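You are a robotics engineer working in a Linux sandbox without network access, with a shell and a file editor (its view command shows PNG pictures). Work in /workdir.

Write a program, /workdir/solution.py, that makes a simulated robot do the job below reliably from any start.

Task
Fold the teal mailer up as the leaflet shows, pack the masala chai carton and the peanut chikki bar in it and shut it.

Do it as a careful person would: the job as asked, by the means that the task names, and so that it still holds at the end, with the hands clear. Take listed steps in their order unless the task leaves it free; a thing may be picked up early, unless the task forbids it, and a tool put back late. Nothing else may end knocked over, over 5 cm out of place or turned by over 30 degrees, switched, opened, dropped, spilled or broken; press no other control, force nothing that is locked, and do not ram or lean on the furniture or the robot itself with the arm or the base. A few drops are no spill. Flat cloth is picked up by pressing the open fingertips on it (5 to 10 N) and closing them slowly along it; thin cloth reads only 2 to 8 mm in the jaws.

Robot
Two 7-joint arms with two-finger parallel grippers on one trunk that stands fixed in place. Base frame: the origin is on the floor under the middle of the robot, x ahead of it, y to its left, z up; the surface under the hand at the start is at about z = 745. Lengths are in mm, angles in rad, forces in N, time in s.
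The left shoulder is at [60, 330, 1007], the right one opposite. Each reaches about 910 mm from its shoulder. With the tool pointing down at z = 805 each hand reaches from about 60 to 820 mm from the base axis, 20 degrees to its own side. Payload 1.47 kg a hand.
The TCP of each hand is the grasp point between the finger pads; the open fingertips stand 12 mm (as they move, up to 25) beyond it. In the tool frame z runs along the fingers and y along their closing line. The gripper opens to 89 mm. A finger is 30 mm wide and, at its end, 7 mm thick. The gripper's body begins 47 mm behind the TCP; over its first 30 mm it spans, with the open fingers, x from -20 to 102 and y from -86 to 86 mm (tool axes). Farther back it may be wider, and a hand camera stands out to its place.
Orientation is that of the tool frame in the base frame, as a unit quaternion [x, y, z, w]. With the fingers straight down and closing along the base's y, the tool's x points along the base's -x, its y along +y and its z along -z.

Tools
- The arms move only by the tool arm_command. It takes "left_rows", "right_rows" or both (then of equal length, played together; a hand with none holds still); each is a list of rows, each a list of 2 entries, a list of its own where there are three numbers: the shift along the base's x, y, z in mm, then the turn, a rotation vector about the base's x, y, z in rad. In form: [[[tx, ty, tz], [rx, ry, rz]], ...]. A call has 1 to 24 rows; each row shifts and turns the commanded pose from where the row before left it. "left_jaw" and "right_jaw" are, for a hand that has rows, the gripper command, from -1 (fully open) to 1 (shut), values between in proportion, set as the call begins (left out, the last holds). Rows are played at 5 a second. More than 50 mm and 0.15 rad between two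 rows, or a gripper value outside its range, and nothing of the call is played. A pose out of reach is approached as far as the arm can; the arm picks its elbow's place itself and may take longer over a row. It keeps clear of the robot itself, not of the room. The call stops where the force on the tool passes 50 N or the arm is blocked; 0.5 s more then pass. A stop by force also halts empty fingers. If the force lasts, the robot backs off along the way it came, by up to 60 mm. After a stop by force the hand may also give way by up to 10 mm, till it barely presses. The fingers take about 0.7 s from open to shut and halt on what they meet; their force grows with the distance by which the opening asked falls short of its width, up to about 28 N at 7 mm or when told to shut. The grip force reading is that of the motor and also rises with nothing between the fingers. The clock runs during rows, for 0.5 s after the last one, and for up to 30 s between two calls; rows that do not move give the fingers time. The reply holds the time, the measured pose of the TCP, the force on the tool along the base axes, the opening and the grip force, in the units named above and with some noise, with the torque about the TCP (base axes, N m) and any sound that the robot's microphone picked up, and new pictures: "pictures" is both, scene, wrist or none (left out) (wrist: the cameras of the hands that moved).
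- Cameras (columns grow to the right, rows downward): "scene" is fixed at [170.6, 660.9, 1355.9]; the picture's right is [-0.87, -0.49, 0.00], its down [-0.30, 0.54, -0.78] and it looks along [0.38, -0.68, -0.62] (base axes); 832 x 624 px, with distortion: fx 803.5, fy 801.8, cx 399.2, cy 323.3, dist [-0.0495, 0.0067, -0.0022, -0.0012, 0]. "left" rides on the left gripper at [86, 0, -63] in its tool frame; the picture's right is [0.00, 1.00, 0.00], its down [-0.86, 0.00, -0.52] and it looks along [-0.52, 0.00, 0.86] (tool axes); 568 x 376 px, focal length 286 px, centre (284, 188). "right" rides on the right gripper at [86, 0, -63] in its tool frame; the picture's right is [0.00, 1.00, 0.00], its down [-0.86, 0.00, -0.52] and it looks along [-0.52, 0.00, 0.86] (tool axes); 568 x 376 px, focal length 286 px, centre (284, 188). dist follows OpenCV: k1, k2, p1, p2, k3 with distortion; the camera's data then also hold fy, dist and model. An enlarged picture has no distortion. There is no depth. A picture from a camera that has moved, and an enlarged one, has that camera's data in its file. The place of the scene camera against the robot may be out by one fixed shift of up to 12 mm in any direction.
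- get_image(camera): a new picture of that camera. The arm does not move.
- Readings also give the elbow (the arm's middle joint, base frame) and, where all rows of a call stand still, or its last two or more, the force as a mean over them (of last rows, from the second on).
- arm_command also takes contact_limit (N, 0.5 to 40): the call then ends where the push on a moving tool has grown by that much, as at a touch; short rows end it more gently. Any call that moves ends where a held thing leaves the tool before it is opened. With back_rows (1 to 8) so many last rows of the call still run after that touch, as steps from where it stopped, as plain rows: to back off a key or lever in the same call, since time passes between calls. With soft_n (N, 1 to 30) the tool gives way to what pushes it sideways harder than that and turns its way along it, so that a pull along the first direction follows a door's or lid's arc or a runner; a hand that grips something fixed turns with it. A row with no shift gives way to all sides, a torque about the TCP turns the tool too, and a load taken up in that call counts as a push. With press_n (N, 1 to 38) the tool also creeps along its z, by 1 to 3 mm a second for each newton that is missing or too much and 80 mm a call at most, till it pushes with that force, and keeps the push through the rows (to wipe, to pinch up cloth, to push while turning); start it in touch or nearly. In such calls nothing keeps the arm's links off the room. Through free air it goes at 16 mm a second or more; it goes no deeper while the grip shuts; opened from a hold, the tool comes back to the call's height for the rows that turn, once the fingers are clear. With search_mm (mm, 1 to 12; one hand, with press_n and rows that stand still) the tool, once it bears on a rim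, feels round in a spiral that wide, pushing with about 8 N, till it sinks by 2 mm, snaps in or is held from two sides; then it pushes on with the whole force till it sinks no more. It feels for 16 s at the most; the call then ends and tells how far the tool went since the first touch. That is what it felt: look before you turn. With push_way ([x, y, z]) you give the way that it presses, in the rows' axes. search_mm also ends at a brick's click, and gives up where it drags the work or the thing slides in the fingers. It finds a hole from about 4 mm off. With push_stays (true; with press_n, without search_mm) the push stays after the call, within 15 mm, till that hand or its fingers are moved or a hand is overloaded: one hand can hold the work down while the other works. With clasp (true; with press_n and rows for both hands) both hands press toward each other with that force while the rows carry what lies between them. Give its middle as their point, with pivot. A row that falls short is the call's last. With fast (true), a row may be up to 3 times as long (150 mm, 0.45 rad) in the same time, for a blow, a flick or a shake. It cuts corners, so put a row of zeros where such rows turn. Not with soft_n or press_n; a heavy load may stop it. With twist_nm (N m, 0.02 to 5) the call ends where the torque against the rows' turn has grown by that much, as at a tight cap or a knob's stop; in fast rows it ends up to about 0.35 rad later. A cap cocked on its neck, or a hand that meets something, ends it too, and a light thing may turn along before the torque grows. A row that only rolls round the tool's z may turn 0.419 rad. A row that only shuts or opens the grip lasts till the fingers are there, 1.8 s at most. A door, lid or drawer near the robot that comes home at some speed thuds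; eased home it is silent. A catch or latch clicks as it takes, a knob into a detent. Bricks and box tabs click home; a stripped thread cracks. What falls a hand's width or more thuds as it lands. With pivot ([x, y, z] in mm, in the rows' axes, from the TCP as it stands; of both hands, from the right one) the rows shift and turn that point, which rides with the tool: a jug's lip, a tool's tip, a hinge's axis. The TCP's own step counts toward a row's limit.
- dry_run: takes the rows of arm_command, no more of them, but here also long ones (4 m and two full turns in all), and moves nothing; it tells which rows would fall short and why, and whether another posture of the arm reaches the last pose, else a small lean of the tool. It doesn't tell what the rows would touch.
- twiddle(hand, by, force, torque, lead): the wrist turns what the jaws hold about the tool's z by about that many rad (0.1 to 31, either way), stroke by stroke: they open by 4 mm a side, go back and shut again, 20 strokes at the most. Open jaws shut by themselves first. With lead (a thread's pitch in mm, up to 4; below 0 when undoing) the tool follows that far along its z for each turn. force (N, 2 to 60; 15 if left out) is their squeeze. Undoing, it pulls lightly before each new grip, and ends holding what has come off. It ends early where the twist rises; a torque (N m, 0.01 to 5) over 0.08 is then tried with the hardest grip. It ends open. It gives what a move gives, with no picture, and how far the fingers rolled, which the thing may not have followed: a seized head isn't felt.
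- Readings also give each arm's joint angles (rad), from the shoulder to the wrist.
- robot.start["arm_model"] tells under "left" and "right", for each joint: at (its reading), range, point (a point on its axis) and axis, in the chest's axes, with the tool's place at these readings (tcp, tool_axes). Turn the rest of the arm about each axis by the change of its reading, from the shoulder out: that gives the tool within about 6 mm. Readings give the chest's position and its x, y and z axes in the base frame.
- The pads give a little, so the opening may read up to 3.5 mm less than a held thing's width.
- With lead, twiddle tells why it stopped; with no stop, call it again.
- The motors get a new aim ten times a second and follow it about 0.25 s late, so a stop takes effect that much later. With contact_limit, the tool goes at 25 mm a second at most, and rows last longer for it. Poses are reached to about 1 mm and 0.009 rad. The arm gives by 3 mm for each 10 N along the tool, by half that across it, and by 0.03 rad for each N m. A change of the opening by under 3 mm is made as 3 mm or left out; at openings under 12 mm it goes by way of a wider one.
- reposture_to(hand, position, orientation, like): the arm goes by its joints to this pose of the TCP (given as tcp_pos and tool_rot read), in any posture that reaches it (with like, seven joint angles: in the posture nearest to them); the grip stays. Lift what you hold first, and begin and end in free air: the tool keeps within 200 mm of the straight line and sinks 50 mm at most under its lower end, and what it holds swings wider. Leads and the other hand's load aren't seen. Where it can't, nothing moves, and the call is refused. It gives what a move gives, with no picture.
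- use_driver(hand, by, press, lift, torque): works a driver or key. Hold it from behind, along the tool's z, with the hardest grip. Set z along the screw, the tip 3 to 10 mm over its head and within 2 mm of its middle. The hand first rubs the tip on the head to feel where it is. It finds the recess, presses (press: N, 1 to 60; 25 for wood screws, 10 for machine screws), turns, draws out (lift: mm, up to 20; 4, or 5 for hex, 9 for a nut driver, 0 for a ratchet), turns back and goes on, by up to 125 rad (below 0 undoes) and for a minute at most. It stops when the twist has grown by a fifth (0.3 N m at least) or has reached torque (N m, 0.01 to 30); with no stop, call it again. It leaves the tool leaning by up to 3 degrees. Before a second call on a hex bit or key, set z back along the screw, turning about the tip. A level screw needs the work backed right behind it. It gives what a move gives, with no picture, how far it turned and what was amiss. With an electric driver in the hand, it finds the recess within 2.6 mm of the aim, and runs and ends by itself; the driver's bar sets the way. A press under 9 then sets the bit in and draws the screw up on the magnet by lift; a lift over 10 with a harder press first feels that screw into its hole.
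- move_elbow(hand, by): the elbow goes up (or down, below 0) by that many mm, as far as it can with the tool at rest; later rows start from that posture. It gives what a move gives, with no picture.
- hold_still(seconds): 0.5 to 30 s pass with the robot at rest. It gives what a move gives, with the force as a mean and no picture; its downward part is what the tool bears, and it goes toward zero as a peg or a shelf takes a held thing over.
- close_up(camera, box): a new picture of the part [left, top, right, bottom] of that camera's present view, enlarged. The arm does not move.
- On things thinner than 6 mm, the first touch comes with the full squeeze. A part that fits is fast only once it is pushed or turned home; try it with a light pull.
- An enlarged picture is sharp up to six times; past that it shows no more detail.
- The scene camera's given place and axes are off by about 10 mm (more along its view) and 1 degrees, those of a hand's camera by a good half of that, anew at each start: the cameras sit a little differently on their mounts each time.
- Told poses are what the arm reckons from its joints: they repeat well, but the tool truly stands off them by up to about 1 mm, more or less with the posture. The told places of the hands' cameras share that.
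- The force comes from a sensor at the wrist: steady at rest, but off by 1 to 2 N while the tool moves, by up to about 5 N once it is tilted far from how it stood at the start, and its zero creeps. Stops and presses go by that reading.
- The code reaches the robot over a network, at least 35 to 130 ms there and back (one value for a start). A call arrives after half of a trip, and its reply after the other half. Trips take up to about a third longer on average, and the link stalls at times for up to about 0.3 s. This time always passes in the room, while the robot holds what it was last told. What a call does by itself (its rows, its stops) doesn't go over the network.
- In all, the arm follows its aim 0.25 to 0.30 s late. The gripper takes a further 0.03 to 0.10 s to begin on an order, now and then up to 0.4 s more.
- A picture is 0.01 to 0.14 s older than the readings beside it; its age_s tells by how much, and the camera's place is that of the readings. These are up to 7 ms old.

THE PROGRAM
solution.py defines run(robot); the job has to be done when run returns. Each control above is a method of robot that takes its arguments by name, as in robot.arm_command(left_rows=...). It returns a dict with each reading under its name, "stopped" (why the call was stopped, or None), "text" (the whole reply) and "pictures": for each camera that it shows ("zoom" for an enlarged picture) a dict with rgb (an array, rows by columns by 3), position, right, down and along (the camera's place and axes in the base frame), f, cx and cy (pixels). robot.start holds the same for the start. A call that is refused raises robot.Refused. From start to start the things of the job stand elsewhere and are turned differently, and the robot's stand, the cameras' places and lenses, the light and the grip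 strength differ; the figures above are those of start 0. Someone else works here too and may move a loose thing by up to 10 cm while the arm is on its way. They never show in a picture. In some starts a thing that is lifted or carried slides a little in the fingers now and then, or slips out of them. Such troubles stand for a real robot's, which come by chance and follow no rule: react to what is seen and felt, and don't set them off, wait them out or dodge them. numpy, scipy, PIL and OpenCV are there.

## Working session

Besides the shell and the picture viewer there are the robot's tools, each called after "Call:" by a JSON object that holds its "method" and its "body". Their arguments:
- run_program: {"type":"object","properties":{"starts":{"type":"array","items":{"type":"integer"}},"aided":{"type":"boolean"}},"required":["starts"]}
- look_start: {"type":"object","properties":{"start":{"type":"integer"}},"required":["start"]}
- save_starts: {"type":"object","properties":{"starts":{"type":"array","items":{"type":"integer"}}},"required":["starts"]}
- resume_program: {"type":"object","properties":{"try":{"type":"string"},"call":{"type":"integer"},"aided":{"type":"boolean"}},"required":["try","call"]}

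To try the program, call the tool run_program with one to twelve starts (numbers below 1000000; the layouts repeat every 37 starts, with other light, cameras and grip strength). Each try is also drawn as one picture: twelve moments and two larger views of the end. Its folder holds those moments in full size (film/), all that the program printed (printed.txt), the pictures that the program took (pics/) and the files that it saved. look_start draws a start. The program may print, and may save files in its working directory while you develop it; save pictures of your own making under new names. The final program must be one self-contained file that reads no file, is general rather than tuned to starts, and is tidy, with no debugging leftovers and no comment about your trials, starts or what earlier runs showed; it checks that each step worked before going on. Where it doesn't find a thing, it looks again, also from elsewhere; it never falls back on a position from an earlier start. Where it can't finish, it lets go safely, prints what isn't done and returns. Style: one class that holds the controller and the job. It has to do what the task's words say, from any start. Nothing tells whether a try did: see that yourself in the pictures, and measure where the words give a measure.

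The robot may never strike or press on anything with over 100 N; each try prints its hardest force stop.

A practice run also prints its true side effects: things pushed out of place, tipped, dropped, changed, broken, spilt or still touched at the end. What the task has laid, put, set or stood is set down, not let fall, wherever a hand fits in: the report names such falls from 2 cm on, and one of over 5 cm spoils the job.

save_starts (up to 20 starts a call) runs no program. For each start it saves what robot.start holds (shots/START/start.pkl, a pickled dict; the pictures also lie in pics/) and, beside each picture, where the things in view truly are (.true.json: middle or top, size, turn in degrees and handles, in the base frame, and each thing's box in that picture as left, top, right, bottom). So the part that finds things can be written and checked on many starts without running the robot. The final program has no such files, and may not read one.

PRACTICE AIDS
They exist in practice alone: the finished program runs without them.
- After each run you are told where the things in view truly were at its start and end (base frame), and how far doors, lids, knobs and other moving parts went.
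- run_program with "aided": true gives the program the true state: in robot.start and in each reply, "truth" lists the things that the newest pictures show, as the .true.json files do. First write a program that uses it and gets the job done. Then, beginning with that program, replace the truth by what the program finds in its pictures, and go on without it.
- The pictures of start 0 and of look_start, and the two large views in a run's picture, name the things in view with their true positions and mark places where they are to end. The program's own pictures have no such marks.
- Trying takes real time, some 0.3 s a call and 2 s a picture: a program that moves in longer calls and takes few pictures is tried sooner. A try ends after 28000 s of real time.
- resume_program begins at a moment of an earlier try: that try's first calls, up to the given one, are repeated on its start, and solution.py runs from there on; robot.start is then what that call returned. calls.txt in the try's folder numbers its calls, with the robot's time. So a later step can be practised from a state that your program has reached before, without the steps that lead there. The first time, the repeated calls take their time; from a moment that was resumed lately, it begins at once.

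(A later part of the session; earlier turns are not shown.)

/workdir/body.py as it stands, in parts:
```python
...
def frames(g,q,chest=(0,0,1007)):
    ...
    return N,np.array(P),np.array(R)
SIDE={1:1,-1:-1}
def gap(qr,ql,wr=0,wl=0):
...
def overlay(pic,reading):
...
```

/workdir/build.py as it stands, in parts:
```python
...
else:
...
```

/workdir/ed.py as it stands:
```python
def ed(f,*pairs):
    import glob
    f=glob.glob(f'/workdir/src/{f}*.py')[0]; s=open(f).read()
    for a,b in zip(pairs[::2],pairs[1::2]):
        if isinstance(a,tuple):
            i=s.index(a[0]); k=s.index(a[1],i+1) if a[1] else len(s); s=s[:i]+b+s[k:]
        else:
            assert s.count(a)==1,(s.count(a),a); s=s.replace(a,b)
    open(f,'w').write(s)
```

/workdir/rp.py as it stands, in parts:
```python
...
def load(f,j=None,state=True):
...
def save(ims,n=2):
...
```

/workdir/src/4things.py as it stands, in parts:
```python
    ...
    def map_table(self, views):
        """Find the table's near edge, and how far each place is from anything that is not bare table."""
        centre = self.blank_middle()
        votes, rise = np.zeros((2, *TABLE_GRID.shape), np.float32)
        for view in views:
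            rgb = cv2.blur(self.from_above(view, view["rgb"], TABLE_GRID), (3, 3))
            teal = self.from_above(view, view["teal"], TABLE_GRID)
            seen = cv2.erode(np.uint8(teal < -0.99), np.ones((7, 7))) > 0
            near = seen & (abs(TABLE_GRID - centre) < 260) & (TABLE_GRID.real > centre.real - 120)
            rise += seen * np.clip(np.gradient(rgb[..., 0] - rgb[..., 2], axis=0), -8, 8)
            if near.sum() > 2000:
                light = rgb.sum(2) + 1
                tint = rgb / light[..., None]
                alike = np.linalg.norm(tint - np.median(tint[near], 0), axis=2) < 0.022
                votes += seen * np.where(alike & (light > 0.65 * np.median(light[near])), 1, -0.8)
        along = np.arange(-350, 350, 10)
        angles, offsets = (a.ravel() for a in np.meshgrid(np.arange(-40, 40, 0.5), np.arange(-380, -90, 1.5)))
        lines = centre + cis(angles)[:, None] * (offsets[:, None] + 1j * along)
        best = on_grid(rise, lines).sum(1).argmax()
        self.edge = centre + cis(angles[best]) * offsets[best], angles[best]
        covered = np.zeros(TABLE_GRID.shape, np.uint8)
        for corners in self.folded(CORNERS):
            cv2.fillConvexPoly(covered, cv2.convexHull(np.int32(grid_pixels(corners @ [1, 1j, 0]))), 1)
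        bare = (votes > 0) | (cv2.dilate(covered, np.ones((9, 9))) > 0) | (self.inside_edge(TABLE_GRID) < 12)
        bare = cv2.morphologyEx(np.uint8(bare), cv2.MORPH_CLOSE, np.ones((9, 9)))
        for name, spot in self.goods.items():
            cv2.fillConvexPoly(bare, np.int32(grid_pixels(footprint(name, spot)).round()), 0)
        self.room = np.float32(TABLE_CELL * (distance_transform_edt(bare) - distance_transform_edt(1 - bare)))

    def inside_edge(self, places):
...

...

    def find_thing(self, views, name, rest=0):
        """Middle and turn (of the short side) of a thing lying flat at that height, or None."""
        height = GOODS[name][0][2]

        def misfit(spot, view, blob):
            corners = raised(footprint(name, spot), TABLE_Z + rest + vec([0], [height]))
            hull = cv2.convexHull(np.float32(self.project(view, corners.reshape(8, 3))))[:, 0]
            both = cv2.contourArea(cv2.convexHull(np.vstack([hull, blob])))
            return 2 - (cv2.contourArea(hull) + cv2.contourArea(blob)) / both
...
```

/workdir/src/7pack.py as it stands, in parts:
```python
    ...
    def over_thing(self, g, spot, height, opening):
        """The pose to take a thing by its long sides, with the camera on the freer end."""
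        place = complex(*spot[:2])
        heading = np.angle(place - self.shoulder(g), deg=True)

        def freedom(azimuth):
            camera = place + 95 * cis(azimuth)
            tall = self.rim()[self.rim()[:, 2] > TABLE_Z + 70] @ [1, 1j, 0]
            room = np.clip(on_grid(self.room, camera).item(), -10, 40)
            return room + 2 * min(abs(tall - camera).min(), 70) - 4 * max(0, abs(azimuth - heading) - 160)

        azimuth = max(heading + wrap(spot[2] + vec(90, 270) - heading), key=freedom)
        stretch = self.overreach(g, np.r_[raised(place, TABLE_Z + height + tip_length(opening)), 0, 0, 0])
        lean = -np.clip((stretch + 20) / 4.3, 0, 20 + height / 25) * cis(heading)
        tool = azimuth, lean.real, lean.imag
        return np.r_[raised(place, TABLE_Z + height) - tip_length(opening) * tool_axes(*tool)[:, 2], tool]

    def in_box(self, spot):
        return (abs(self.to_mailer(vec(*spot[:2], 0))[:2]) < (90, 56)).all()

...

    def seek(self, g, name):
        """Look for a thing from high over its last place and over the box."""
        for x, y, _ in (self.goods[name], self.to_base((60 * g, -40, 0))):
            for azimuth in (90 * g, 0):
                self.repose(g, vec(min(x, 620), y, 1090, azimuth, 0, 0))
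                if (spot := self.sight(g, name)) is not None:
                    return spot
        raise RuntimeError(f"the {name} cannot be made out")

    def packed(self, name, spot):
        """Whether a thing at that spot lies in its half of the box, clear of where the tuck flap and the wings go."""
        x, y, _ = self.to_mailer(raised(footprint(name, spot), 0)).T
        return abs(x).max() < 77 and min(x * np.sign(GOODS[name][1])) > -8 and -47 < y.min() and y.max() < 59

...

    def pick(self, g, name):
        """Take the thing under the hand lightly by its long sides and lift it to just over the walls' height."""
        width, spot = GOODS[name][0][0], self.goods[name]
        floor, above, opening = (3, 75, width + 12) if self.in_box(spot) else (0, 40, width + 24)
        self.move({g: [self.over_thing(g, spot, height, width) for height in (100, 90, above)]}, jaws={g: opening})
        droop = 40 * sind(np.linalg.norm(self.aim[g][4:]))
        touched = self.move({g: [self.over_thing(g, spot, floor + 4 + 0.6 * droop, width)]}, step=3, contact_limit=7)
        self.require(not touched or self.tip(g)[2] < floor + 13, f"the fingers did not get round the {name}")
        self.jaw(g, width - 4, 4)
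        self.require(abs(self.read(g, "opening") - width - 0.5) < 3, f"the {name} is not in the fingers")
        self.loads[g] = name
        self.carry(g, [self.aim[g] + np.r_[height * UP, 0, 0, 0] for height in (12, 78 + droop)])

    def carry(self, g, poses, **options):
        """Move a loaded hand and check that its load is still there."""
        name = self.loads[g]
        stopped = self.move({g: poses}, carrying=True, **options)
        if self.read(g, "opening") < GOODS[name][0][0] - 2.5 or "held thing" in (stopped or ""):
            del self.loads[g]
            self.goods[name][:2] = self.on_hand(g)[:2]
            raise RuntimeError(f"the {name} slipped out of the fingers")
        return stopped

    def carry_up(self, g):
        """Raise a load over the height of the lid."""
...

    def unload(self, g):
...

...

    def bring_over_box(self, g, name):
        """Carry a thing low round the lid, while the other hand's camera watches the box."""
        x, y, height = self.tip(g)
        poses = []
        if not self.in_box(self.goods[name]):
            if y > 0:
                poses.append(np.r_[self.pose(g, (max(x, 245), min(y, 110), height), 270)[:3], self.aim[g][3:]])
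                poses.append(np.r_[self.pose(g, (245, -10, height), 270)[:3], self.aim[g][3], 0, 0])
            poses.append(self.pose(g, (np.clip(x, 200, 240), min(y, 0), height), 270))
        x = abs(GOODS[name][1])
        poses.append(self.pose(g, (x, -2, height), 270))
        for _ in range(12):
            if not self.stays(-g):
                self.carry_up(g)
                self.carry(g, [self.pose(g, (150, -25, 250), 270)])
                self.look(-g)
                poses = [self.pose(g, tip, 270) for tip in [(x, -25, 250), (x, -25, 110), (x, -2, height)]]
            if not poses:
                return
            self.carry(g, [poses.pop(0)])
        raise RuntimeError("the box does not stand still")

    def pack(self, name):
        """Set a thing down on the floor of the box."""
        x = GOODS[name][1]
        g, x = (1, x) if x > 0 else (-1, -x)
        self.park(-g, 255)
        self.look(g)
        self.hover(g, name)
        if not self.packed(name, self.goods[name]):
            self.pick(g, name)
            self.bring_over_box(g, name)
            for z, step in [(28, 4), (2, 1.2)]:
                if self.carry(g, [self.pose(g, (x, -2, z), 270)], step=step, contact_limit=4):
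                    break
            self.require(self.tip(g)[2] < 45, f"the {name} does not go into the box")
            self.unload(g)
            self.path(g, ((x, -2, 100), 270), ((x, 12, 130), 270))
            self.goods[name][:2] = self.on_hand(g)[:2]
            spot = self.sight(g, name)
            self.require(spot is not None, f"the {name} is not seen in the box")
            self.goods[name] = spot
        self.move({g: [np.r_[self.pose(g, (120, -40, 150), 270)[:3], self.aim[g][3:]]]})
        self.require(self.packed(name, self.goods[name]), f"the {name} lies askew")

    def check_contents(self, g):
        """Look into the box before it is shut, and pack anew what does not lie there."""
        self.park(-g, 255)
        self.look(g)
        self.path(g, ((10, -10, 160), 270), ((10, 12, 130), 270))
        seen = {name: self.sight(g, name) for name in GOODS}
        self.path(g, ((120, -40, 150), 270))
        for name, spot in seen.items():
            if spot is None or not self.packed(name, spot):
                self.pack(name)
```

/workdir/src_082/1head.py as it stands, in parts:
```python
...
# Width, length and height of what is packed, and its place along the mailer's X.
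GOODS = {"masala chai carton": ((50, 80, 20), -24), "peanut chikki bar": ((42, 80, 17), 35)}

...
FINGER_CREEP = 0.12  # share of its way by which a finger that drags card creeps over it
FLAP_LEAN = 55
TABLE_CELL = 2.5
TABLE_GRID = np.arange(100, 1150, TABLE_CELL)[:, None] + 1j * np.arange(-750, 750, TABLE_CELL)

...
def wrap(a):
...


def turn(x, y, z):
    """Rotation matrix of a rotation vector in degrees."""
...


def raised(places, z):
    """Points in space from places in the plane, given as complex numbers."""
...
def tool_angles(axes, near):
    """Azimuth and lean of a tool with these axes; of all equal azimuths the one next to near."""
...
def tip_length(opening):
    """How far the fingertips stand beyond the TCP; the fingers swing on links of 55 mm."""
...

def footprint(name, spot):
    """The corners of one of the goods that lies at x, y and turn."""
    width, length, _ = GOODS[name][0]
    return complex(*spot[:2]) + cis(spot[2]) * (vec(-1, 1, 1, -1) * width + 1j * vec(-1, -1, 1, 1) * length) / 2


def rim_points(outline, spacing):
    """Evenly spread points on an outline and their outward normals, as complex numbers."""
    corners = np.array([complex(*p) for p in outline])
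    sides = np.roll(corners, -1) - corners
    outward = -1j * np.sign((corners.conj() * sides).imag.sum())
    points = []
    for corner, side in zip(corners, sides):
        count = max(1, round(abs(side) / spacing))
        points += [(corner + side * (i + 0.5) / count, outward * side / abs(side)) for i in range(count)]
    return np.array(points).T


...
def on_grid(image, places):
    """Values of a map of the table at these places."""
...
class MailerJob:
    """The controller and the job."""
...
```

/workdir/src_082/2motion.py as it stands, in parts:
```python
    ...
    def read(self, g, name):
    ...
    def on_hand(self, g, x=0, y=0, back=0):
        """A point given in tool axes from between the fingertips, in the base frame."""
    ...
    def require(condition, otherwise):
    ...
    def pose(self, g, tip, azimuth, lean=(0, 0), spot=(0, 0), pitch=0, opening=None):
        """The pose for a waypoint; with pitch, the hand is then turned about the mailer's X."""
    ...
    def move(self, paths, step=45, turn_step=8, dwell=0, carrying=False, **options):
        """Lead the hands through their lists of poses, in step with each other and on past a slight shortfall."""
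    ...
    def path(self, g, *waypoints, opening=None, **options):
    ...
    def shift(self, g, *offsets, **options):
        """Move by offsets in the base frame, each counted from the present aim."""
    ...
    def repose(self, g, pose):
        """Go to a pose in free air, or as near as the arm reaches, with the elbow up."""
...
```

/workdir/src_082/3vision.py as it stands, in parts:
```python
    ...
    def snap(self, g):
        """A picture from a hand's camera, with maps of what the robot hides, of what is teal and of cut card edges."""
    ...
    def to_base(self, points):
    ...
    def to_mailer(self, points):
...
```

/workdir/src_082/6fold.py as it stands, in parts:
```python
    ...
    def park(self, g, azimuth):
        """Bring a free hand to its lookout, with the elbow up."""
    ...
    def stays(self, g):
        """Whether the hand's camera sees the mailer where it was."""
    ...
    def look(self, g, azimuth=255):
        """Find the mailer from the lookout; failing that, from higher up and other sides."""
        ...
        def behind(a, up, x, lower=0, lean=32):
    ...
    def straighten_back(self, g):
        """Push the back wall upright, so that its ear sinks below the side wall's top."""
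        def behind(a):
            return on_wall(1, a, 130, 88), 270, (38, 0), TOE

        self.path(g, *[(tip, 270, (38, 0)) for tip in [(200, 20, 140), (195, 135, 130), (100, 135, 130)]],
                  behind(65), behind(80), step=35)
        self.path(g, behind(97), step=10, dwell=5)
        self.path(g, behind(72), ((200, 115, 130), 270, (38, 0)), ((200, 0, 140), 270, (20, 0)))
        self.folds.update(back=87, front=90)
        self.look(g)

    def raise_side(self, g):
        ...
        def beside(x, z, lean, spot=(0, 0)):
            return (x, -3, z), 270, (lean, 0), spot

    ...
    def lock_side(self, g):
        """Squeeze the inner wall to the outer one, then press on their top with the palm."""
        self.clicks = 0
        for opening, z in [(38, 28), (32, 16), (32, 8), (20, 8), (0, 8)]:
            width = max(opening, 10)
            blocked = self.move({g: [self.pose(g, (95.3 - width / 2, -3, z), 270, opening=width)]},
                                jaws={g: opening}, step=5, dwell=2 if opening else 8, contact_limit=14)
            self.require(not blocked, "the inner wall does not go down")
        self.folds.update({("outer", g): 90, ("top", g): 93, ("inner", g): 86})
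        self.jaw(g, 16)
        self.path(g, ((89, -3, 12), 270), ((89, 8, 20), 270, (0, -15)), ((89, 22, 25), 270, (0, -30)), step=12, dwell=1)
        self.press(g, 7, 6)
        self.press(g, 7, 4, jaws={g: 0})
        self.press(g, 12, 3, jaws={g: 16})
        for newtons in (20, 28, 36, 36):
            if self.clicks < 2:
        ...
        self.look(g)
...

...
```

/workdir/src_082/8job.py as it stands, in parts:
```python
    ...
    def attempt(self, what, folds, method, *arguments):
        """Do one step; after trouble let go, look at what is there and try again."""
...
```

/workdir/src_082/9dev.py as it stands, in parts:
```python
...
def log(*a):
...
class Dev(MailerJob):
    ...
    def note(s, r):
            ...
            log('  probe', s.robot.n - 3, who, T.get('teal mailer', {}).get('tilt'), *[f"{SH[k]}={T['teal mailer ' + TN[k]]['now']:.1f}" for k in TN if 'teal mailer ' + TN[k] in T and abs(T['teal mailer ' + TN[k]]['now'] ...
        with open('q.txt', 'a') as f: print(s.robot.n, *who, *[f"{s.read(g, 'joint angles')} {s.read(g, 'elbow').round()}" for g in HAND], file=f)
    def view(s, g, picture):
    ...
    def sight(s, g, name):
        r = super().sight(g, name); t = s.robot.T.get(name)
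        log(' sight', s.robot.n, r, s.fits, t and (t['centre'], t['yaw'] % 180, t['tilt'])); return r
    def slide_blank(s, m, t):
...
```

View /workdir/v/a.png

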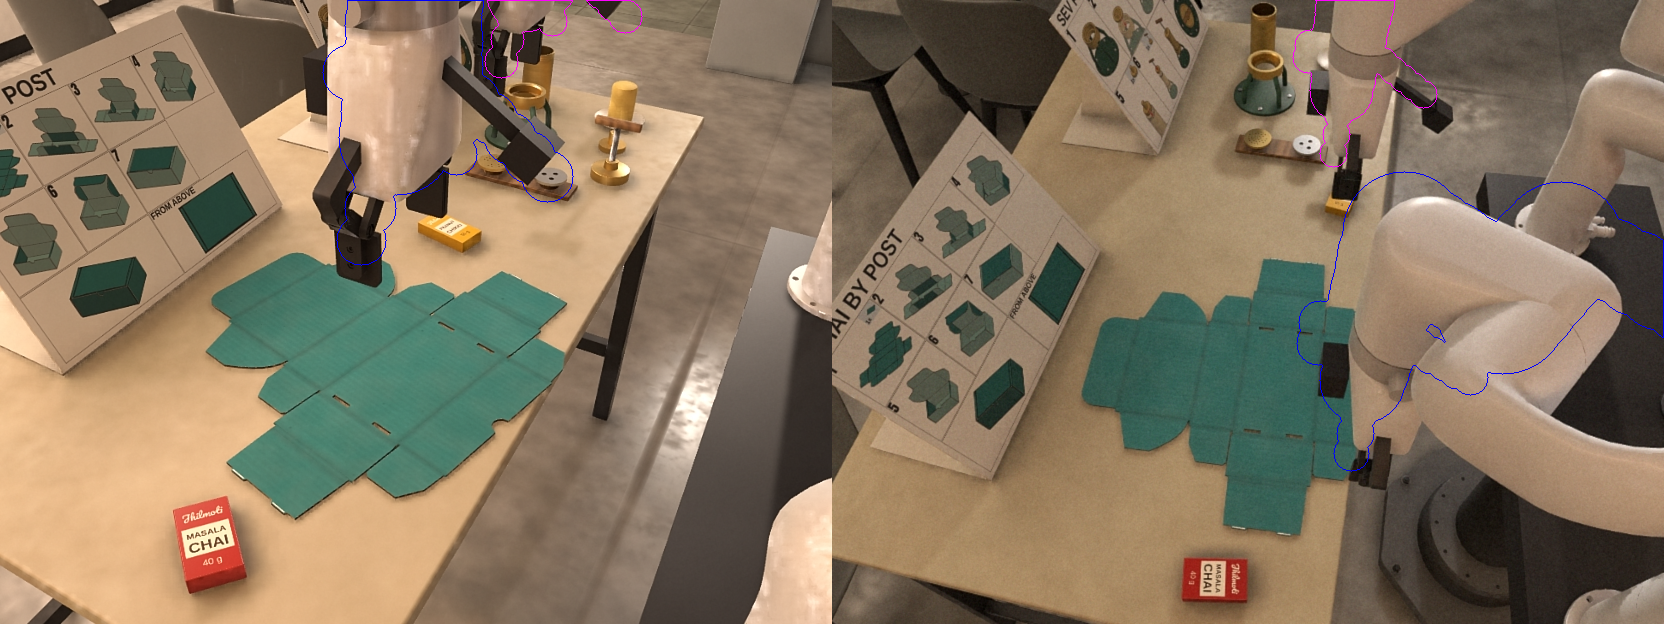

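```bash
cd /workdir && sed -i 's/SIDE={1:1,-1:-1}/SIDE={1:-1,-1:1}/' body.py && cat >> body.py <<'E'
import re
def states(d):
    Q={l.split()[0]:l for l in open(d+'/q.txt')}; last={}
    for l in open(d+'/moves.txt'):
        n=l.split()[0]; arr=lambda s:[np.array(x.replace(',',' ').split(),float) for x in re.findall(r'\[([^]]*)\]',s)]
        if n not in Q: continue
        q=arr(Q[n]); w=[float(x) for x in re.findall(r' w([-0-9.]+)',l)]
        yield int(n),l.split()[2],l.split()[3],q,w,arr(l)
def refine(g,q0,elbow,tip,w):
    def f(q):
        H,tcp,T=frames(g,q); return np.r_[(q-q0)/0.03,H[3][0]-elbow,(tcp+T[:,2]*tip_length(max(w,0))-tip)/2]
    return least_squares(f,q0,max_nfev=4).x
def gaps(d,lim=60):
    L=open(d+'/log.txt').read(); pl=[(int(m[1]),np.array(m[2].split(),float)) for m in re.finditer(r'look (\d+) . ok \S+ \[[^]]*\] \[([^]]*)\]',L)]
    for n,who,line,q,w,a in states(d):
        p=[x for k,x in pl if k<n]
        if not p or gap(q[0],q[2],*w)[0]>lim+40: continue
        p=p[-1]; J=[refine(g,q[2*i],q[2*i+1],turn(0,0,p[2])@(a[2*i]*(g,1,1))+vec(*p[:2],TABLE_Z),w[i]) for i,g in enumerate(HAND)]
        G=gap(*J,*w)
        if G[0]<lim: yield n,who,line,round(G[0]),G[1],G[2],G[3]@turn(0,0,p[2]),J,a,p
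E
python3 - <<'E'
from body import *
import json
ims=[]
for r in gaps('runs/083_start1015',45):
    print(*r[:7])
    if r[0]==138: J=r[7]
pic=json.load(open('runs/083_start1015/pics/170_scene.json')); print(list(pic))
s=pickle.load(open('shots/0/start.pkl','rb'))
pic=dict(pic,rgb=cv2.imread('runs/083_start1015/pics/170_scene.png')[...,::-1].copy())
S=pickle.load(open(sorted(glob.glob('shots/*/start.pkl'))[1],'rb'))
save([overlay(pic,{'right_joint angles':J[0],'left_joint angles':J[1],'chest position':(0,0,1007),'right_opening':37,'left_opening':3}),overlay(S['pictures']['scene'],S)])
E
```

```text
157 raise_side 1040 32 body cam [ 0.8  0.6 -0.1]
158 lock_side 1047 30 body cam [ 0.8  0.5 -0.2]
159 lock_side 1047 38 body cam [ 0.8  0.5 -0.1]
160 lock_side 1047 40 body cam [ 0.8  0.5 -0.2]
161 lock_side 1047 44 body cam [ 0.9  0.5 -0.2]
164 lock_side 1052 37 body cam [ 1.   0.1 -0.2]
165 lock_side 1053 38 body cam [ 1.  -0.  -0.2]
166 lock_side 1054 40 body cam [ 1.   0.  -0.1]
167 lock_side 1055 39 body cam [ 1.   0.  -0.1]
186 raise_side 1038 41 cam link [ 0.8 -0.6 -0.1]
187 raise_side 1040 28 cam body [ 0.8 -0.5  0.1]
188 lock_side 1047 34 cam body [ 0.8 -0.5  0.2]
189 lock_side 1047 42 cam body [ 0.8 -0.5  0.1]
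190 lock_side 1047 43 cam body [ 0.8 -0.5  0.2]
191 lock_side 1047 42 cam body [ 0.8 -0.5  0.2]
195 lock_side 1052 38 cam body [ 1.  -0.1  0.2]
196 lock_side 1053 38 cam body [ 1.  -0.   0.1]
197 lock_side 1054 40 cam body [ 1.  -0.   0.1]
198 lock_side 1055 39 cam body [ 1.  -0.   0.1]
199 lock_side 1059 37 cam body [ 1.  -0.1  0.2]
['position', 'right', 'down', 'along', 'f', 'cx', 'cy', 'fy', 'dist', 'model', 'age_s']Traceback (most recent call last):
  File "<stdin>", line 11, in <module>
NameError: name 'J' is not defined
```

```bash
cd /workdir && python3 - <<'E'
from body import *
import json
for r in gaps('runs/083_start1015',100):
    if 133<r[0]<140 or 250<r[0]<254: print(*r[:7],r[7][0].round(2).tolist())
    if r[0]==138: J=r[7]
pic=json.load(open('runs/083_start1015/pics/170_scene.json'))
pic=dict(pic,rgb=cv2.imread('runs/083_start1015/pics/170_scene.png')[...,::-1].copy())
a=overlay(pic,{'right_joint angles':J[0],'left_joint angles':J[1],'chest position':(0,0,1007),'right_opening':37,'left_opening':3})
save([cv2.resize(a[0:450,350:832],None,fx=1.6,fy=1.6)],1)
for g,q in zip(HAND,J):
    H,t,T=frames(g,q); print(H[5][0],t,t-260*T[:,2],tool_angles(T,0))
E
```

```text
136 raise_side 1038 48 link cam [ 0.7  0.7 -0.3] [2.36, -0.75, -1.78, 2.18, -0.8, 0.9, -2.2]
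137 raise_side 1040 46 body cam [0.8 0.6 0.2] [2.42, -0.71, -1.82, 2.18, -0.91, 0.88, -2.1]
138 lock_side 1047 48 body cam [0.8 0.6 0.2] [2.4, -0.71, -1.82, 2.19, -0.9, 0.83, -2.1]
251 carry 1220 91 j7 link [ 0.8  0.5 -0.2] [0.32, 0.38, 0.31, 2.1, -0.2, 0.69, -2.6]
252 carry 1220 98 j7 link [ 0.8  0.5 -0.3] [0.31, 0.41, 0.31, 2.1, -0.2, 0.67, -2.6]
[ 432.8 -177.  1064. ] [483.  -82.4 829. ] [ 464.1 -110.4 1086.8] [-175.1   -4.2   -6.2]
[ 315.4  126.7 1019.6] [398.5  45.3 789.2] [ 376.4  173.5 1014.3] [-78.5  -5.1  29.6]
```

View /workdir/v/a.png

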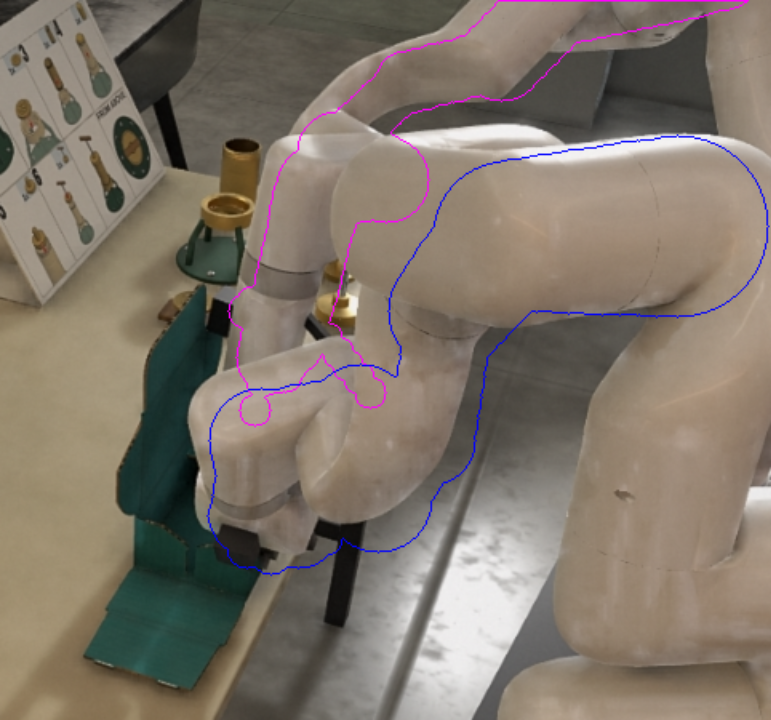

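```bash
cd /workdir && python3 - <<'E'
from body import *
import collections,os
W=collections.defaultdict(list)
for d in sorted(glob.glob('runs/07[0-9]*')+glob.glob('runs/083*')):
    if not os.path.exists(d+'/q.txt') or not os.path.exists(d+'/log.txt'): continue
    for r in gaps(d,25): W[r[1],r[4] if r[4]<r[5] else r[5],max(r[4],r[5])].append((r[3],d[5:],r[0]))
for k,v in sorted(W.items()): print(k,len(v),sorted(v)[:3])
E
grep -l "passed its limit" runs/0[678]*/log.txt | while read f; do echo $f $(grep -h "^   !.*passed its limit" $f | cut -c1-95 | head -2); done | cut -c1-230
python3 - <<'E'
import glob,re
out=[]
for d in sorted(glob.glob('/workdir/runs/07*')+glob.glob('/workdir/runs/083*')):
    try: M=open(d+'/moves.txt').read(); L=open(d+'/log.txt').read()
    except: continue
    N=[int(x) for x in re.findall(r'^(\d+) \S+ straighten_back',M,re.M)][::3]
    B=[(int(a),b,c) for a,b,c in re.findall(r'look (\d+) .* B=(\d+)/(\w+)',L)]
    for n in N:
        a=[b for b in B if b[0]<n]; c=[b for b in B if b[0]>n]
        if a and c: out.append(f"{a[-1][1]}/{a[-1][2]}>{c[0][2]}")
print(*out)
E
```

```text
('raise_side', 'body', 'cam') 1 [(25, '074_start68', 137)]
runs/060_start11/log.txt ! 222 ['stopped in row 15 (right hand): the force on the tool passed its limit at 50 N (the
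runs/060_start3/log.txt ! 180 ['stopped in row 5 (left hand): the force on the tool passed its limit at 53 N (the re ! 210 ['stopped in row 4 (left hand): the force on the tool passed its limit at 53 N (the re
runs/064_start11/log.txt ! 99 ['stopped in row 8 (left hand): the force on the tool passed its limit at 50 N (the rea
runs/065_start3/log.txt ! 186 ['stopped in row 3 (left hand): the force on the tool passed its limit at 60 N (the re
runs/070_start41/log.txt ! 35 ['stopped in row 12 (right hand): the force on the tool passed its limit at 50 N (the r
runs/074_start60/log.txt ! 35 ['stopped in row 12 (left hand): the force on the tool passed its limit at 50 N (the re
runs/077_start40/log.txt ! 113 ['stopped in row 6 (left hand): the force on the tool passed its limit at 56 N (the re
runs/078_start40/log.txt ! 44 ['stopped in row 3 (left hand): the force on the tool passed its limit at 50 N (the rea
runs/083_start1015/log.txt ! 138 ['stopped in row 2 (right hand): the force on the tool passed its limit at 56 N (the r ! 252 ['stopped in row 15 (right hand): the force on the tool passed its limit at 50 N (the
84/84>90 83/82>87 81/81>89 83/82>88 82/82>88 81/82>89 82/82>89 81/81>89 82/82>87 83/84>88 83/83>91 81/81>88 83/83>88 82/82>89 84/83>90 83/82>89 81/81>88 83/83>89 83/83>90 82/81>88 82/82>87 84/84>91 82/81>88 82/82>88 80/80>87 83/83>88 82/82>88 82/82>90 82/82>88 84/83>89 83/81>88 82/82>90 82/82>89 81/81>88 82/82>88 81/80>87 82/82>90 85/85>91 81/81>86 79/80>88 82/83>88
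```

```bash
cd /workdir && grep -l "slipped" runs/08[02]*/printed.txt; python3 - <<'E'
import glob,cv2,numpy as np
ims=[]
for d,idx in (('082_start1017',range(-22,-10)),('082_start1023',range(-36,-18))):
    P=sorted(glob.glob(f'runs/{d}/pics/*.png'))
    for i in idx:
        im=cv2.resize(cv2.imread(P[i]),(240,159),interpolation=cv2.INTER_AREA); cv2.putText(im,P[i].split('/')[-1][:-4],(4,16),0,.5,(0,255,255),2); ims.append(im)
cv2.imwrite('v/a.png',np.vstack([np.hstack(ims[i:i+6]) for i in range(0,len(ims),6)]))
E
grep -h -B1 "slipped out" runs/0[5678]*/log.txt | grep -v "^--" | grep -A1 "held thing" | cut -c1-90 | head -40
```

```text
runs/080_start1001/printed.txt
runs/080_start1007/printed.txt
runs/080_start1008/printed.txt
runs/082_start1014/printed.txt
runs/082_start1016/printed.txt
runs/082_start1017/printed.txt
runs/082_start1023/printed.txt
   ! 219 ['stopped in row 12 (right hand): the held thing left the tool; the commanded pos
TROUBLE 219 the peanut chikki bar slipped out of the fingers
   ! 236 ['stopped in row 3 (right hand): the held thing left the tool; the commanded pose
TROUBLE 236 the peanut chikki bar slipped out of the fingers
   ! 196 ['stopped in row 3 (left hand): the held thing left the tool; the commanded pose 
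TROUBLE 196 the masala chai carton slipped out of the fingers
   ! 200 ['stopped in row 1 (left hand): the held thing left the tool; the commanded pose 
TROUBLE 200 the masala chai carton slipped out of the fingers
```

View /workdir/v/a.png

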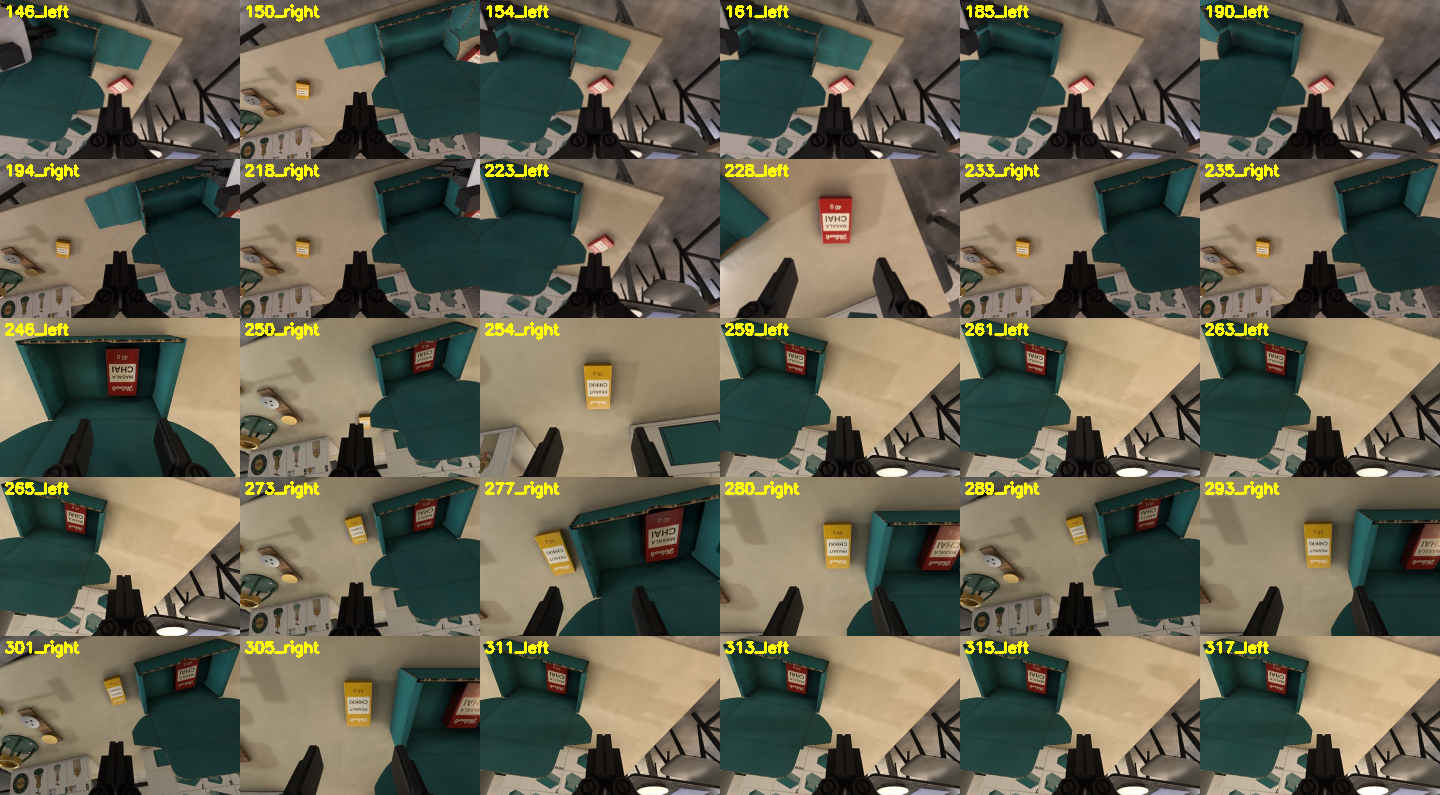

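```bash
cd /workdir && python3 - <<'E'
from ed import ed
ed('1','((50, 80, 20), -24), "peanut chikki bar": ((42, 80, 17), 35)}','((50, 80, 20), -29), "peanut chikki bar": ((42, 80, 17), 40)}',
 'FLAP_LEAN = 55\n','FLAP_LEAN = 55\nOFF_LID = -3  # lean that keeps the back of a hand in the box clear of the upright lid\n')
ed('6','self.path(g, behind(97), step=10, dwell=5)','self.path(g, behind(min(98, 179 - self.folds["back"])), step=10, dwell=5)',
 'return (x, -3, z), 270, (lean, 0), spot','return (x, -3, z), 270, (lean, OFF_LID), spot',
 '''            blocked = self.move({g: [self.pose(g, (95.3 - width / 2, -3, z), 270, opening=width)]},
''','''            blocked = self.move({g: [self.pose(g, (95.3 - width / 2, -3, z), 270, (0, OFF_LID), opening=width)]},
''',
 '''        self.path(g, ((89, -3, 12), 270), ((89, 8, 20), 270, (0, -15)), ((89, 22, 25), 270, (0, -30)), step=12, dwell=1)
''','''        self.path(g, ((89, -3, 12), 270, (0, OFF_LID)), ((89, 8, 20), 270, (0, -15)), ((89, 22, 25), 270, (0, -30)),
                  step=12, dwell=1)
''')
ed('1',('def footprint(','def rim_points'),'''def footprint(size, spot):
    """The corners of a block of that width and length that lies at x, y and turn."""
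    return complex(*spot[:2]) + cis(spot[2]) * (vec(-1, 1, 1, -1) * size[0] + 1j * vec(-1, -1, 1, 1) * size[1]) / 2


''')
ed('3','footprint(name, spot)).round()','footprint(GOODS[name][0], spot)).round()',
 ('    def find_thing(','            hull = '),'''    def find_thing(self, views, name, rest=0, on_edge=False):
        """Middle and turn (of the short side) of a thing that lies at that height, flat or on edge, or None."""
        width, length, height = GOODS[name][0][::-1 if on_edge else 1]

        def misfit(spot, view, blob):
            corners = raised(footprint((width, length), spot), TABLE_Z + rest + vec([0], [height]))
''')
ed('7','''        tool = azimuth, lean.real, lean.imag
''','''        lean += 2j * OFF_LID * cis(self.place[2]) * self.in_box(spot)
        tool = azimuth, lean.real, lean.imag
''',
 ('    def in_box(','    def seek('),'''    def from_box(self, g, spot):
        """Where a spot is, in the terms of that hand's waypoints."""
        return self.to_mailer(vec(*spot[:2], 0))[:2] * (g, 1)

    def in_box(self, spot):
        return (abs(self.from_box(1, spot)) < (90, 56)).all()

    def sight(self, g, name):
        """Where a thing lies on the table or in the box, as the hand's camera sees it now, or None."""
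        views = [self.snap(g)]
        for on_edge in (False, True):
            spot = self.find_thing(views, name, 0, on_edge)
            if spot is not None and self.in_box(spot):
                spot = self.find_thing(views, name, 2 * HALF_CARD, on_edge)
            if spot is not None:
                return spot
        return None

''',
 ('        x, y, _ = self.to_mailer(raised(footprint(name','    def pick('),'''        size, place = GOODS[name]
        x, y, _ = self.to_mailer(raised(footprint(size, spot), 0)).T
        return abs(x).max() < 77 and min(x * np.sign(place)) > -4 and -47 < y.min() and y.max() < 59

    def hover(self, g, name):
        """Hover over a thing, clear of the lid, till it is seen where the hand expects it."""
        def viewpoint(height):
            x, y = self.from_box(g, self.goods[name])
            if abs(x) < 200 and -70 < y < 56:
                return self.pose(g, (x, 8, height + 20), 270)
            return self.over_thing(g, self.goods[name], height, width)

        width = GOODS[name][0][0]
        self.path(g, ((120, -10, 260), 255), opening=width + 24)
        self.repose(g, viewpoint(260))
        for _ in range(5):
            self.move({g: [viewpoint(250), viewpoint(110)]})
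            spot = self.sight(g, name)
            if spot is not None and np.linalg.norm((spot - self.goods[name])[:2]) < 10:
                self.goods[name] = spot
                return
            self.shift(g, 150 * UP)
            self.goods[name] = self.seek(g, name) if spot is None else spot
        raise RuntimeError(f"the {name} does not lie still")

    def better_place(self, name):
        """Where to slide a thing that lies too near the box's walls for the open fingers, else None."""
        (width, _, _), x = GOODS[name]
        spot = self.goods[name]
        place, card = complex(*spot[:2]), self.rim() @ [1, 1j, 0]
        if self.in_box(spot):
            berth = self.to_base((x, 0, 0)) @ [1, 1j, 0]
            return None if self.packed(name, spot) or abs(berth - place) < 6 else berth
        around = (card - place) / cis(spot[2])
        if not ((abs(around.real) < width / 2 + 48) & (abs(around.imag) < 45)).any():
            return None
        places = place + 70 * cis(np.arange(0, 360, 15))
        room = np.minimum(on_grid(self.room, places)[0] + 20, self.inside_edge(places))
        return places[np.argmax(abs(places[:, None] - card).min(1) + 2 * np.minimum(room, 70))]

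    def drag(self, g, name, goal):
        """Slide a thing with the shut fingertips lightly on its top, leaning away from the side wall and the lid."""
        x, y = self.from_box(g, self.goods[name])
        from_wall, from_lid = x - 89 * np.sign(x), y - 56.5
        lean = (np.copysign(np.clip(0.6 * (50 - abs(from_wall)), 0, 15), from_wall),
                np.copysign(np.clip(0.45 * (85 - abs(from_lid)), 12, 30), from_lid))
        high, low, lowest = [((x, y, z), 90 if from_lid > 0 else 270, lean, TOE) for z in (260, 85, 10)]
        self.shift(g, 130 * UP, jaws={g: 0})
        self.repose(g, self.pose(g, *high))
        if not self.path(g, low, step=10, contact_limit=8):
            self.path(g, lowest, step=2, contact_limit=3)
        self.require(13 < self.tip(g, TOE)[2] < 61, f"the fingertips missed the {name}")
        way = (1 + FINGER_CREEP) * (goal - complex(*self.goods[name][:2]))
        self.shift(g, raised(way, 0), step=5, press_n=4, push_way=[0, 0, -1])
        self.shift(g, 20 * UP, 240 * UP)

''',
 'for height in (100, 90, above)]}','for height in (125, 100, above)]}',
 ('        x = abs(GOODS[name][1])\n        poses.append','            if not poses'),'''        poses.append(self.over_berth(g, name, height))
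        for _ in range(12):
            if not self.stays(-g):
                self.carry_up(g)
                self.carry(g, [self.pose(g, (150, -25, 250), 270)])
                self.look(-g)
                poses = [self.over_berth(g, name, z, y) for y, z in [(-25, 250), (-25, 100), (-2, height)]]
''',
 '    def bring_over_box(','''    def over_berth(self, g, name, z, y=-2):
        """The pose over a thing's place in the box, leaning away from the side wall and the lid."""
        return self.pose(g, (abs(GOODS[name][1]), y, z), 270, (-5, OFF_LID))

    def bring_over_box(''',
 ('        x = GOODS[name][1]\n        g, x =','            self.goods[name][:2] = self.on_hand(g)[:2]\n            spot'),'''        g = 1 if GOODS[name][1] > 0 else -1
        self.park(-g, 255)
        for drags_left in range(4, -1, -1):
            self.look(g)
            self.hover(g, name)
            if not drags_left or (goal := self.better_place(name)) is None:
                break
            self.drag(g, name, goal)
        if not self.packed(name, self.goods[name]):
            self.pick(g, name)
            self.bring_over_box(g, name)
            for z, step in [(30, 4), (2, 1.2)]:
                if self.carry(g, [self.over_berth(g, name, z)], step=step, contact_limit=4):
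                    break
            self.require(self.tip(g)[2] < 45, f"the {name} does not go into the box")
            self.unload(g)
            self.move({g: [self.over_berth(g, name, 115), self.over_berth(g, name, 130, 14)]})
''',
 'self.path(g, ((10, -10, 160), 270), ((10, 12, 130), 270))','self.path(g, ((10, -10, 160), 270), ((10, 10, 130), 270))')
ed('9','''        with open('q.txt', 'a') as f: print(s.robot.n, *who, *[f"{s.read(g, 'joint angles')} ''','''        with open('q.txt', 'a') as f: print(s.robot.n, *who, *[f"{s.read(g, 'joint angles').tolist()} ''')
E
grep -n "footprint" src/*.py | cut -c1-140
python3 - <<'E'
from rp import *
import re,os
n=0
for d in sorted(glob.glob('runs/07[0-9]*')+glob.glob('runs/083*')):
    if not os.path.exists(d+'/s11.pkl'): continue
    st=pickle.load(open(d+'/s11.pkl','rb')); j=MailerJob.__new__(MailerJob); j.__dict__.update(st); n+=1
    for name in GOODS:
        b=j.better_place(name); xy=j.from_box(1,j.goods[name])
        if b is not None or abs(xy[0])<200: print(d,name,xy,round(wrap(j.goods[name][2]-j.place[2])),b and j.from_box(1,(b.real,b.imag)))
print(n)
E
```

```text
src/1head.py:146:def footprint(size, spot):
src/4things.py:29:            cv2.fillConvexPoly(bare, np.int32(grid_pixels(footprint(name, spot)).round()), 0)
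src/4things.py:59:            corners = raised(footprint(name, spot), TABLE_Z + rest + vec([0], [height]))
src/7pack.py:42:        x, y, _ = self.to_mailer(raised(footprint(name, spot), 0)).TTraceback (most recent call last):
  File "<stdin>", line 19, in <module>
  File "/workdir/ed.py", line 8, in ed
    assert s.count(a)==1,(s.count(a),a); s=s.replace(a,b)
           ^^^^^^^^^^^^^
AssertionError: (0, 'footprint(name, spot)).round()')
Traceback (most recent call last):
  File "<stdin>", line 8, in <module>
AttributeError: 'MailerJob' object has no attribute 'better_place'
```

```bash
cd /workdir && python3 - <<'E'
from ed import ed
ed('4','footprint(name, spot)).round()','footprint(GOODS[name][0], spot)).round()',
 ('    def find_thing(','            hull = '),'''    def find_thing(self, views, name, rest=0, on_edge=False):
        """Middle and turn (of the short side) of a thing that lies at that height, flat or on edge, or None."""
        width, length, height = GOODS[name][0][::-1 if on_edge else 1]

        def misfit(spot, view, blob):
            corners = raised(footprint((width, length), spot), TABLE_Z + rest + vec([0], [height]))
''')
ed('7','''        tool = azimuth, lean.real, lean.imag
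''','''        lean += 2j * OFF_LID * cis(self.place[2]) * self.in_box(spot)
        tool = azimuth, lean.real, lean.imag
''',
 ('    def in_box(','    def seek('),'''    def from_box(self, g, spot):
        """Where a spot is, in the terms of that hand's waypoints."""
        return self.to_mailer(vec(*spot[:2], 0))[:2] * (g, 1)

    def in_box(self, spot):
        return (abs(self.from_box(1, spot)) < (90, 56)).all()

    def sight(self, g, name):
        """Where a thing lies on the table or in the box, as the hand's camera sees it now, or None."""
        views = [self.snap(g)]
        for on_edge in (False, True):
            spot = self.find_thing(views, name, 0, on_edge)
            if spot is not None and self.in_box(spot):
                spot = self.find_thing(views, name, 2 * HALF_CARD, on_edge)
            if spot is not None:
                return spot
        return None

''',
 ('        x, y, _ = self.to_mailer(raised(footprint(name','    def pick('),'''        size, place = GOODS[name]
        x, y, _ = self.to_mailer(raised(footprint(size, spot), 0)).T
        return abs(x).max() < 77 and min(x * np.sign(place)) > -4 and -47 < y.min() and y.max() < 59

    def hover(self, g, name):
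        """Hover over a thing, clear of the lid, till it is seen where the hand expects it."""
        def viewpoint(height):
            x, y = self.from_box(g, self.goods[name])
            if abs(x) < 200 and -70 < y < 56:
                return self.pose(g, (x, 8, height + 20), 270)
            return self.over_thing(g, self.goods[name], height, width)

        width = GOODS[name][0][0]
        self.path(g, ((120, -10, 260), 255), opening=width + 24)
        self.repose(g, viewpoint(260))
        for _ in range(5):
            self.move({g: [viewpoint(250), viewpoint(110)]})
            spot = self.sight(g, name)
            if spot is not None and np.linalg.norm((spot - self.goods[name])[:2]) < 10:
                self.goods[name] = spot
                return
            self.shift(g, 150 * UP)
            self.goods[name] = self.seek(g, name) if spot is None else spot
        raise RuntimeError(f"the {name} does not lie still")

    def better_place(self, name):
        """Where to slide a thing that lies too near the box's walls for the open fingers, else None."""
        (width, _, _), x = GOODS[name]
        spot = self.goods[name]
        place, card = complex(*spot[:2]), self.rim() @ [1, 1j, 0]
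        if self.in_box(spot):
            berth = self.to_base((x, 0, 0)) @ [1, 1j, 0]
            return None if self.packed(name, spot) or abs(berth - place) < 6 else berth
        around = (card - place) / cis(spot[2])
        if not ((abs(around.real) < width / 2 + 48) & (abs(around.imag) < 45)).any():
            return None
        places = place + 70 * cis(np.arange(0, 360, 15))
        room = np.minimum(on_grid(self.room, places)[0] + 20, self.inside_edge(places))
        return places[np.argmax(abs(places[:, None] - card).min(1) + 2 * np.minimum(room, 70))]

    def drag(self, g, name, goal):
        """Slide a thing with the shut fingertips lightly on its top, leaning away from the side wall and the lid."""
        x, y = self.from_box(g, self.goods[name])
        from_wall, from_lid = x - 89 * np.sign(x), y - 56.5
        lean = (np.copysign(np.clip(0.6 * (50 - abs(from_wall)), 0, 15), from_wall),
                np.copysign(np.clip(0.45 * (85 - abs(from_lid)), 12, 30), from_lid))
        high, low, lowest = [((x, y, z), 90 if from_lid > 0 else 270, lean, TOE) for z in (260, 85, 10)]
        self.shift(g, 130 * UP, jaws={g: 0})
        self.repose(g, self.pose(g, *high))
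        if not self.path(g, low, step=10, contact_limit=8):
            self.path(g, lowest, step=2, contact_limit=3)
        self.require(13 < self.tip(g, TOE)[2] < 61, f"the fingertips missed the {name}")
        way = (1 + FINGER_CREEP) * (goal - complex(*self.goods[name][:2]))
        self.shift(g, raised(way, 0), step=5, press_n=4, push_way=[0, 0, -1])
        self.goods[name][:2] = goal.real, goal.imag
        self.shift(g, 20 * UP, 240 * UP)

''',
 'for height in (100, 90, above)]}','for height in (125, 100, above)]}',
 ('        x = abs(GOODS[name][1])\n        poses.append','            if not poses'),'''        poses.append(self.over_berth(g, name, height))
        for _ in range(12):
            if not self.stays(-g):
                self.carry_up(g)
                self.carry(g, [self.pose(g, (150, -25, 250), 270)])
                self.look(-g)
                poses = [self.over_berth(g, name, z, y) for y, z in [(-25, 250), (-25, 100), (-2, height)]]
''',
 '    def bring_over_box(','''    def over_berth(self, g, name, z, y=-2):
        """The pose over a thing's place in the box, leaning away from the side wall and the lid."""
        return self.pose(g, (abs(GOODS[name][1]), y, z), 270, (-5, OFF_LID))

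    def bring_over_box(''',
 ('        x = GOODS[name][1]\n        g, x =','            self.goods[name][:2] = self.on_hand(g)[:2]\n            spot'),'''        g = 1 if GOODS[name][1] > 0 else -1
        self.park(-g, 255)
        for drags_left in range(4, -1, -1):
            self.look(g)
            self.hover(g, name)
            if not drags_left or (goal := self.better_place(name)) is None:
                break
            self.drag(g, name, goal)
        if not self.packed(name, self.goods[name]):
            self.pick(g, name)
            self.bring_over_box(g, name)
            for z, step in [(30, 4), (2, 1.2)]:
                if self.carry(g, [self.over_berth(g, name, z)], step=step, contact_limit=4):
                    break
            self.require(self.tip(g)[2] < 45, f"the {name} does not go into the box")
            self.unload(g)
            self.move({g: [self.over_berth(g, name, 115), self.over_berth(g, name, 130, 14)]})
''',
 'self.path(g, ((10, -10, 160), 270), ((10, 12, 130), 270))','self.path(g, ((10, -10, 160), 270), ((10, 10, 130), 270))')
ed('9','''        with open('q.txt', 'a') as f: print(s.robot.n, *who, *[f"{s.read(g, 'joint angles')} ''','''        with open('q.txt', 'a') as f: print(s.robot.n, *who, *[f"{s.read(g, 'joint angles').tolist()} ''',
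 "log(' sight', s.robot.n, r, s.fits, t and (t['centre'], t['yaw'] % 180, t['tilt'])); return r",
 "log(' sight', s.robot.n, r is not None and np.r_[s.from_box(1, r), wrap(2 * (r[2] - s.place[2])) / 2], [f[0] for f in s.fits[:1]], t and np.r_[s.to_mailer(vec(*t['centre'])), wrap(2 * (t['yaw'] - s.place[2])) / 2, t['tilt']].round()); return r")
E
python3 - <<'E'
from rp import *
import re,os
n=0
for d in sorted(glob.glob('runs/07[0-9]*')+glob.glob('runs/083*')):
    if not os.path.exists(d+'/s11.pkl'): continue
    st=pickle.load(open(d+'/s11.pkl','rb')); j=MailerJob.__new__(MailerJob); j.__dict__.update(st); n+=1
    for name in GOODS:
        b=j.better_place(name); xy=j.from_box(1,j.goods[name])
        if b is not None or abs(xy[0])<200: print(d,name,xy,round(wrap(j.goods[name][2]-j.place[2])),b and j.from_box(1,(b.real,b.imag)))
print(n)
E
```

```text
Traceback (most recent call last):
  File "<stdin>", line 8, in <module>
  File "<string>", line 1224, in better_place
  File "<string>", line 432, in rim
  File "<string>", line 422, in folded
AttributeError: 'MailerJob' object has no attribute 'tipped'
```

```bash
cd /workdir && python3 - <<'E'
from rp import *
import re,os
n=0
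for d in sorted(glob.glob('runs/07[0-9]*')+glob.glob('runs/083*')):
    if not os.path.exists(d+'/s11.pkl'): continue
    st=pickle.load(open(d+'/s11.pkl','rb')); j=MailerJob.__new__(MailerJob); j.tipped=False; j.__dict__.update(st); n+=1
    for name in GOODS:
        b=j.better_place(name); xy=j.from_box(1,j.goods[name])
        if b is not None or abs(xy[0])<200: print(d[5:],name[:6],xy,round(wrap(j.goods[name][2]-j.place[2])),b and j.from_box(1,(b.real,b.imag)))
print(n)
E
cat > x_drop.py <<'E'
DROPS = [("masala chai carton", 112, -4, 0), ("masala chai carton", 94, -4, 0), ("masala chai carton", 82, -4, 0), ("peanut chikki bar", 100, -4, 0), ("peanut chikki bar", 78, -4, 0)]
_bring = MailerJob.bring_over_box
def bring(s, g, name):
    if not (DROPS and DROPS[0][0] == name and s.armed): return _bring(s, g, name)
    _, x, y, a = DROPS.pop(0); s.armed = False
    if not s.in_box(s.goods[name]):
        s.carry_up(g); s.carry(g, [s.pose(g, (200, -10, 250), 270), s.pose(g, (200, -10, 82), 270)])
    s.carry(g, [s.pose(g, (x, y, 82), 270 + a, (-3, -4))])
    s.unload(g); s.goods[name][:2] = s.on_hand(g)[:2]
    raise RuntimeError(f"test drop {x}")
Dev.bring_over_box = bring
_packed = MailerJob.packed
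Dev.packed = lambda s, name, spot: _packed(s, name, spot) and not s.armed
Dev.armed = False
_att = Dev.attempt
def att(s, what, folds, method, *a):
    ok = True
    if what.startswith('packing') and s.k + 1 >= RESUME['k']:
        while ok and DROPS and DROPS[0][0] == a[0]:
            s.armed = True; log('DROP', DROPS[0]); ok = MailerJob.attempt(s, what, folds, method, *a)
    return ok and _att(s, what, folds, method, *a)
Dev.attempt = att
E
python3 build.py trouble=30 last=13 from=runs/083_start1015/s09.pkl extra=x_drop.py
```

```text
074_start61 peanut [198.  250.4] 168 None
074_start63 peanut [154.5 224.9] -130 None
074_start66 peanut [155.4 274.8] 141 None
077_start100 peanut [182.4 207.2] -138 None
077_start42 peanut [147.8 275.5] 180 None
077_start71 peanut [199.  228.1] 93 None
083_start1017 masala [-187.9  122.5] 145 None
083_start1023 peanut [187. 217.] 168 None
42
resume at call 117
```

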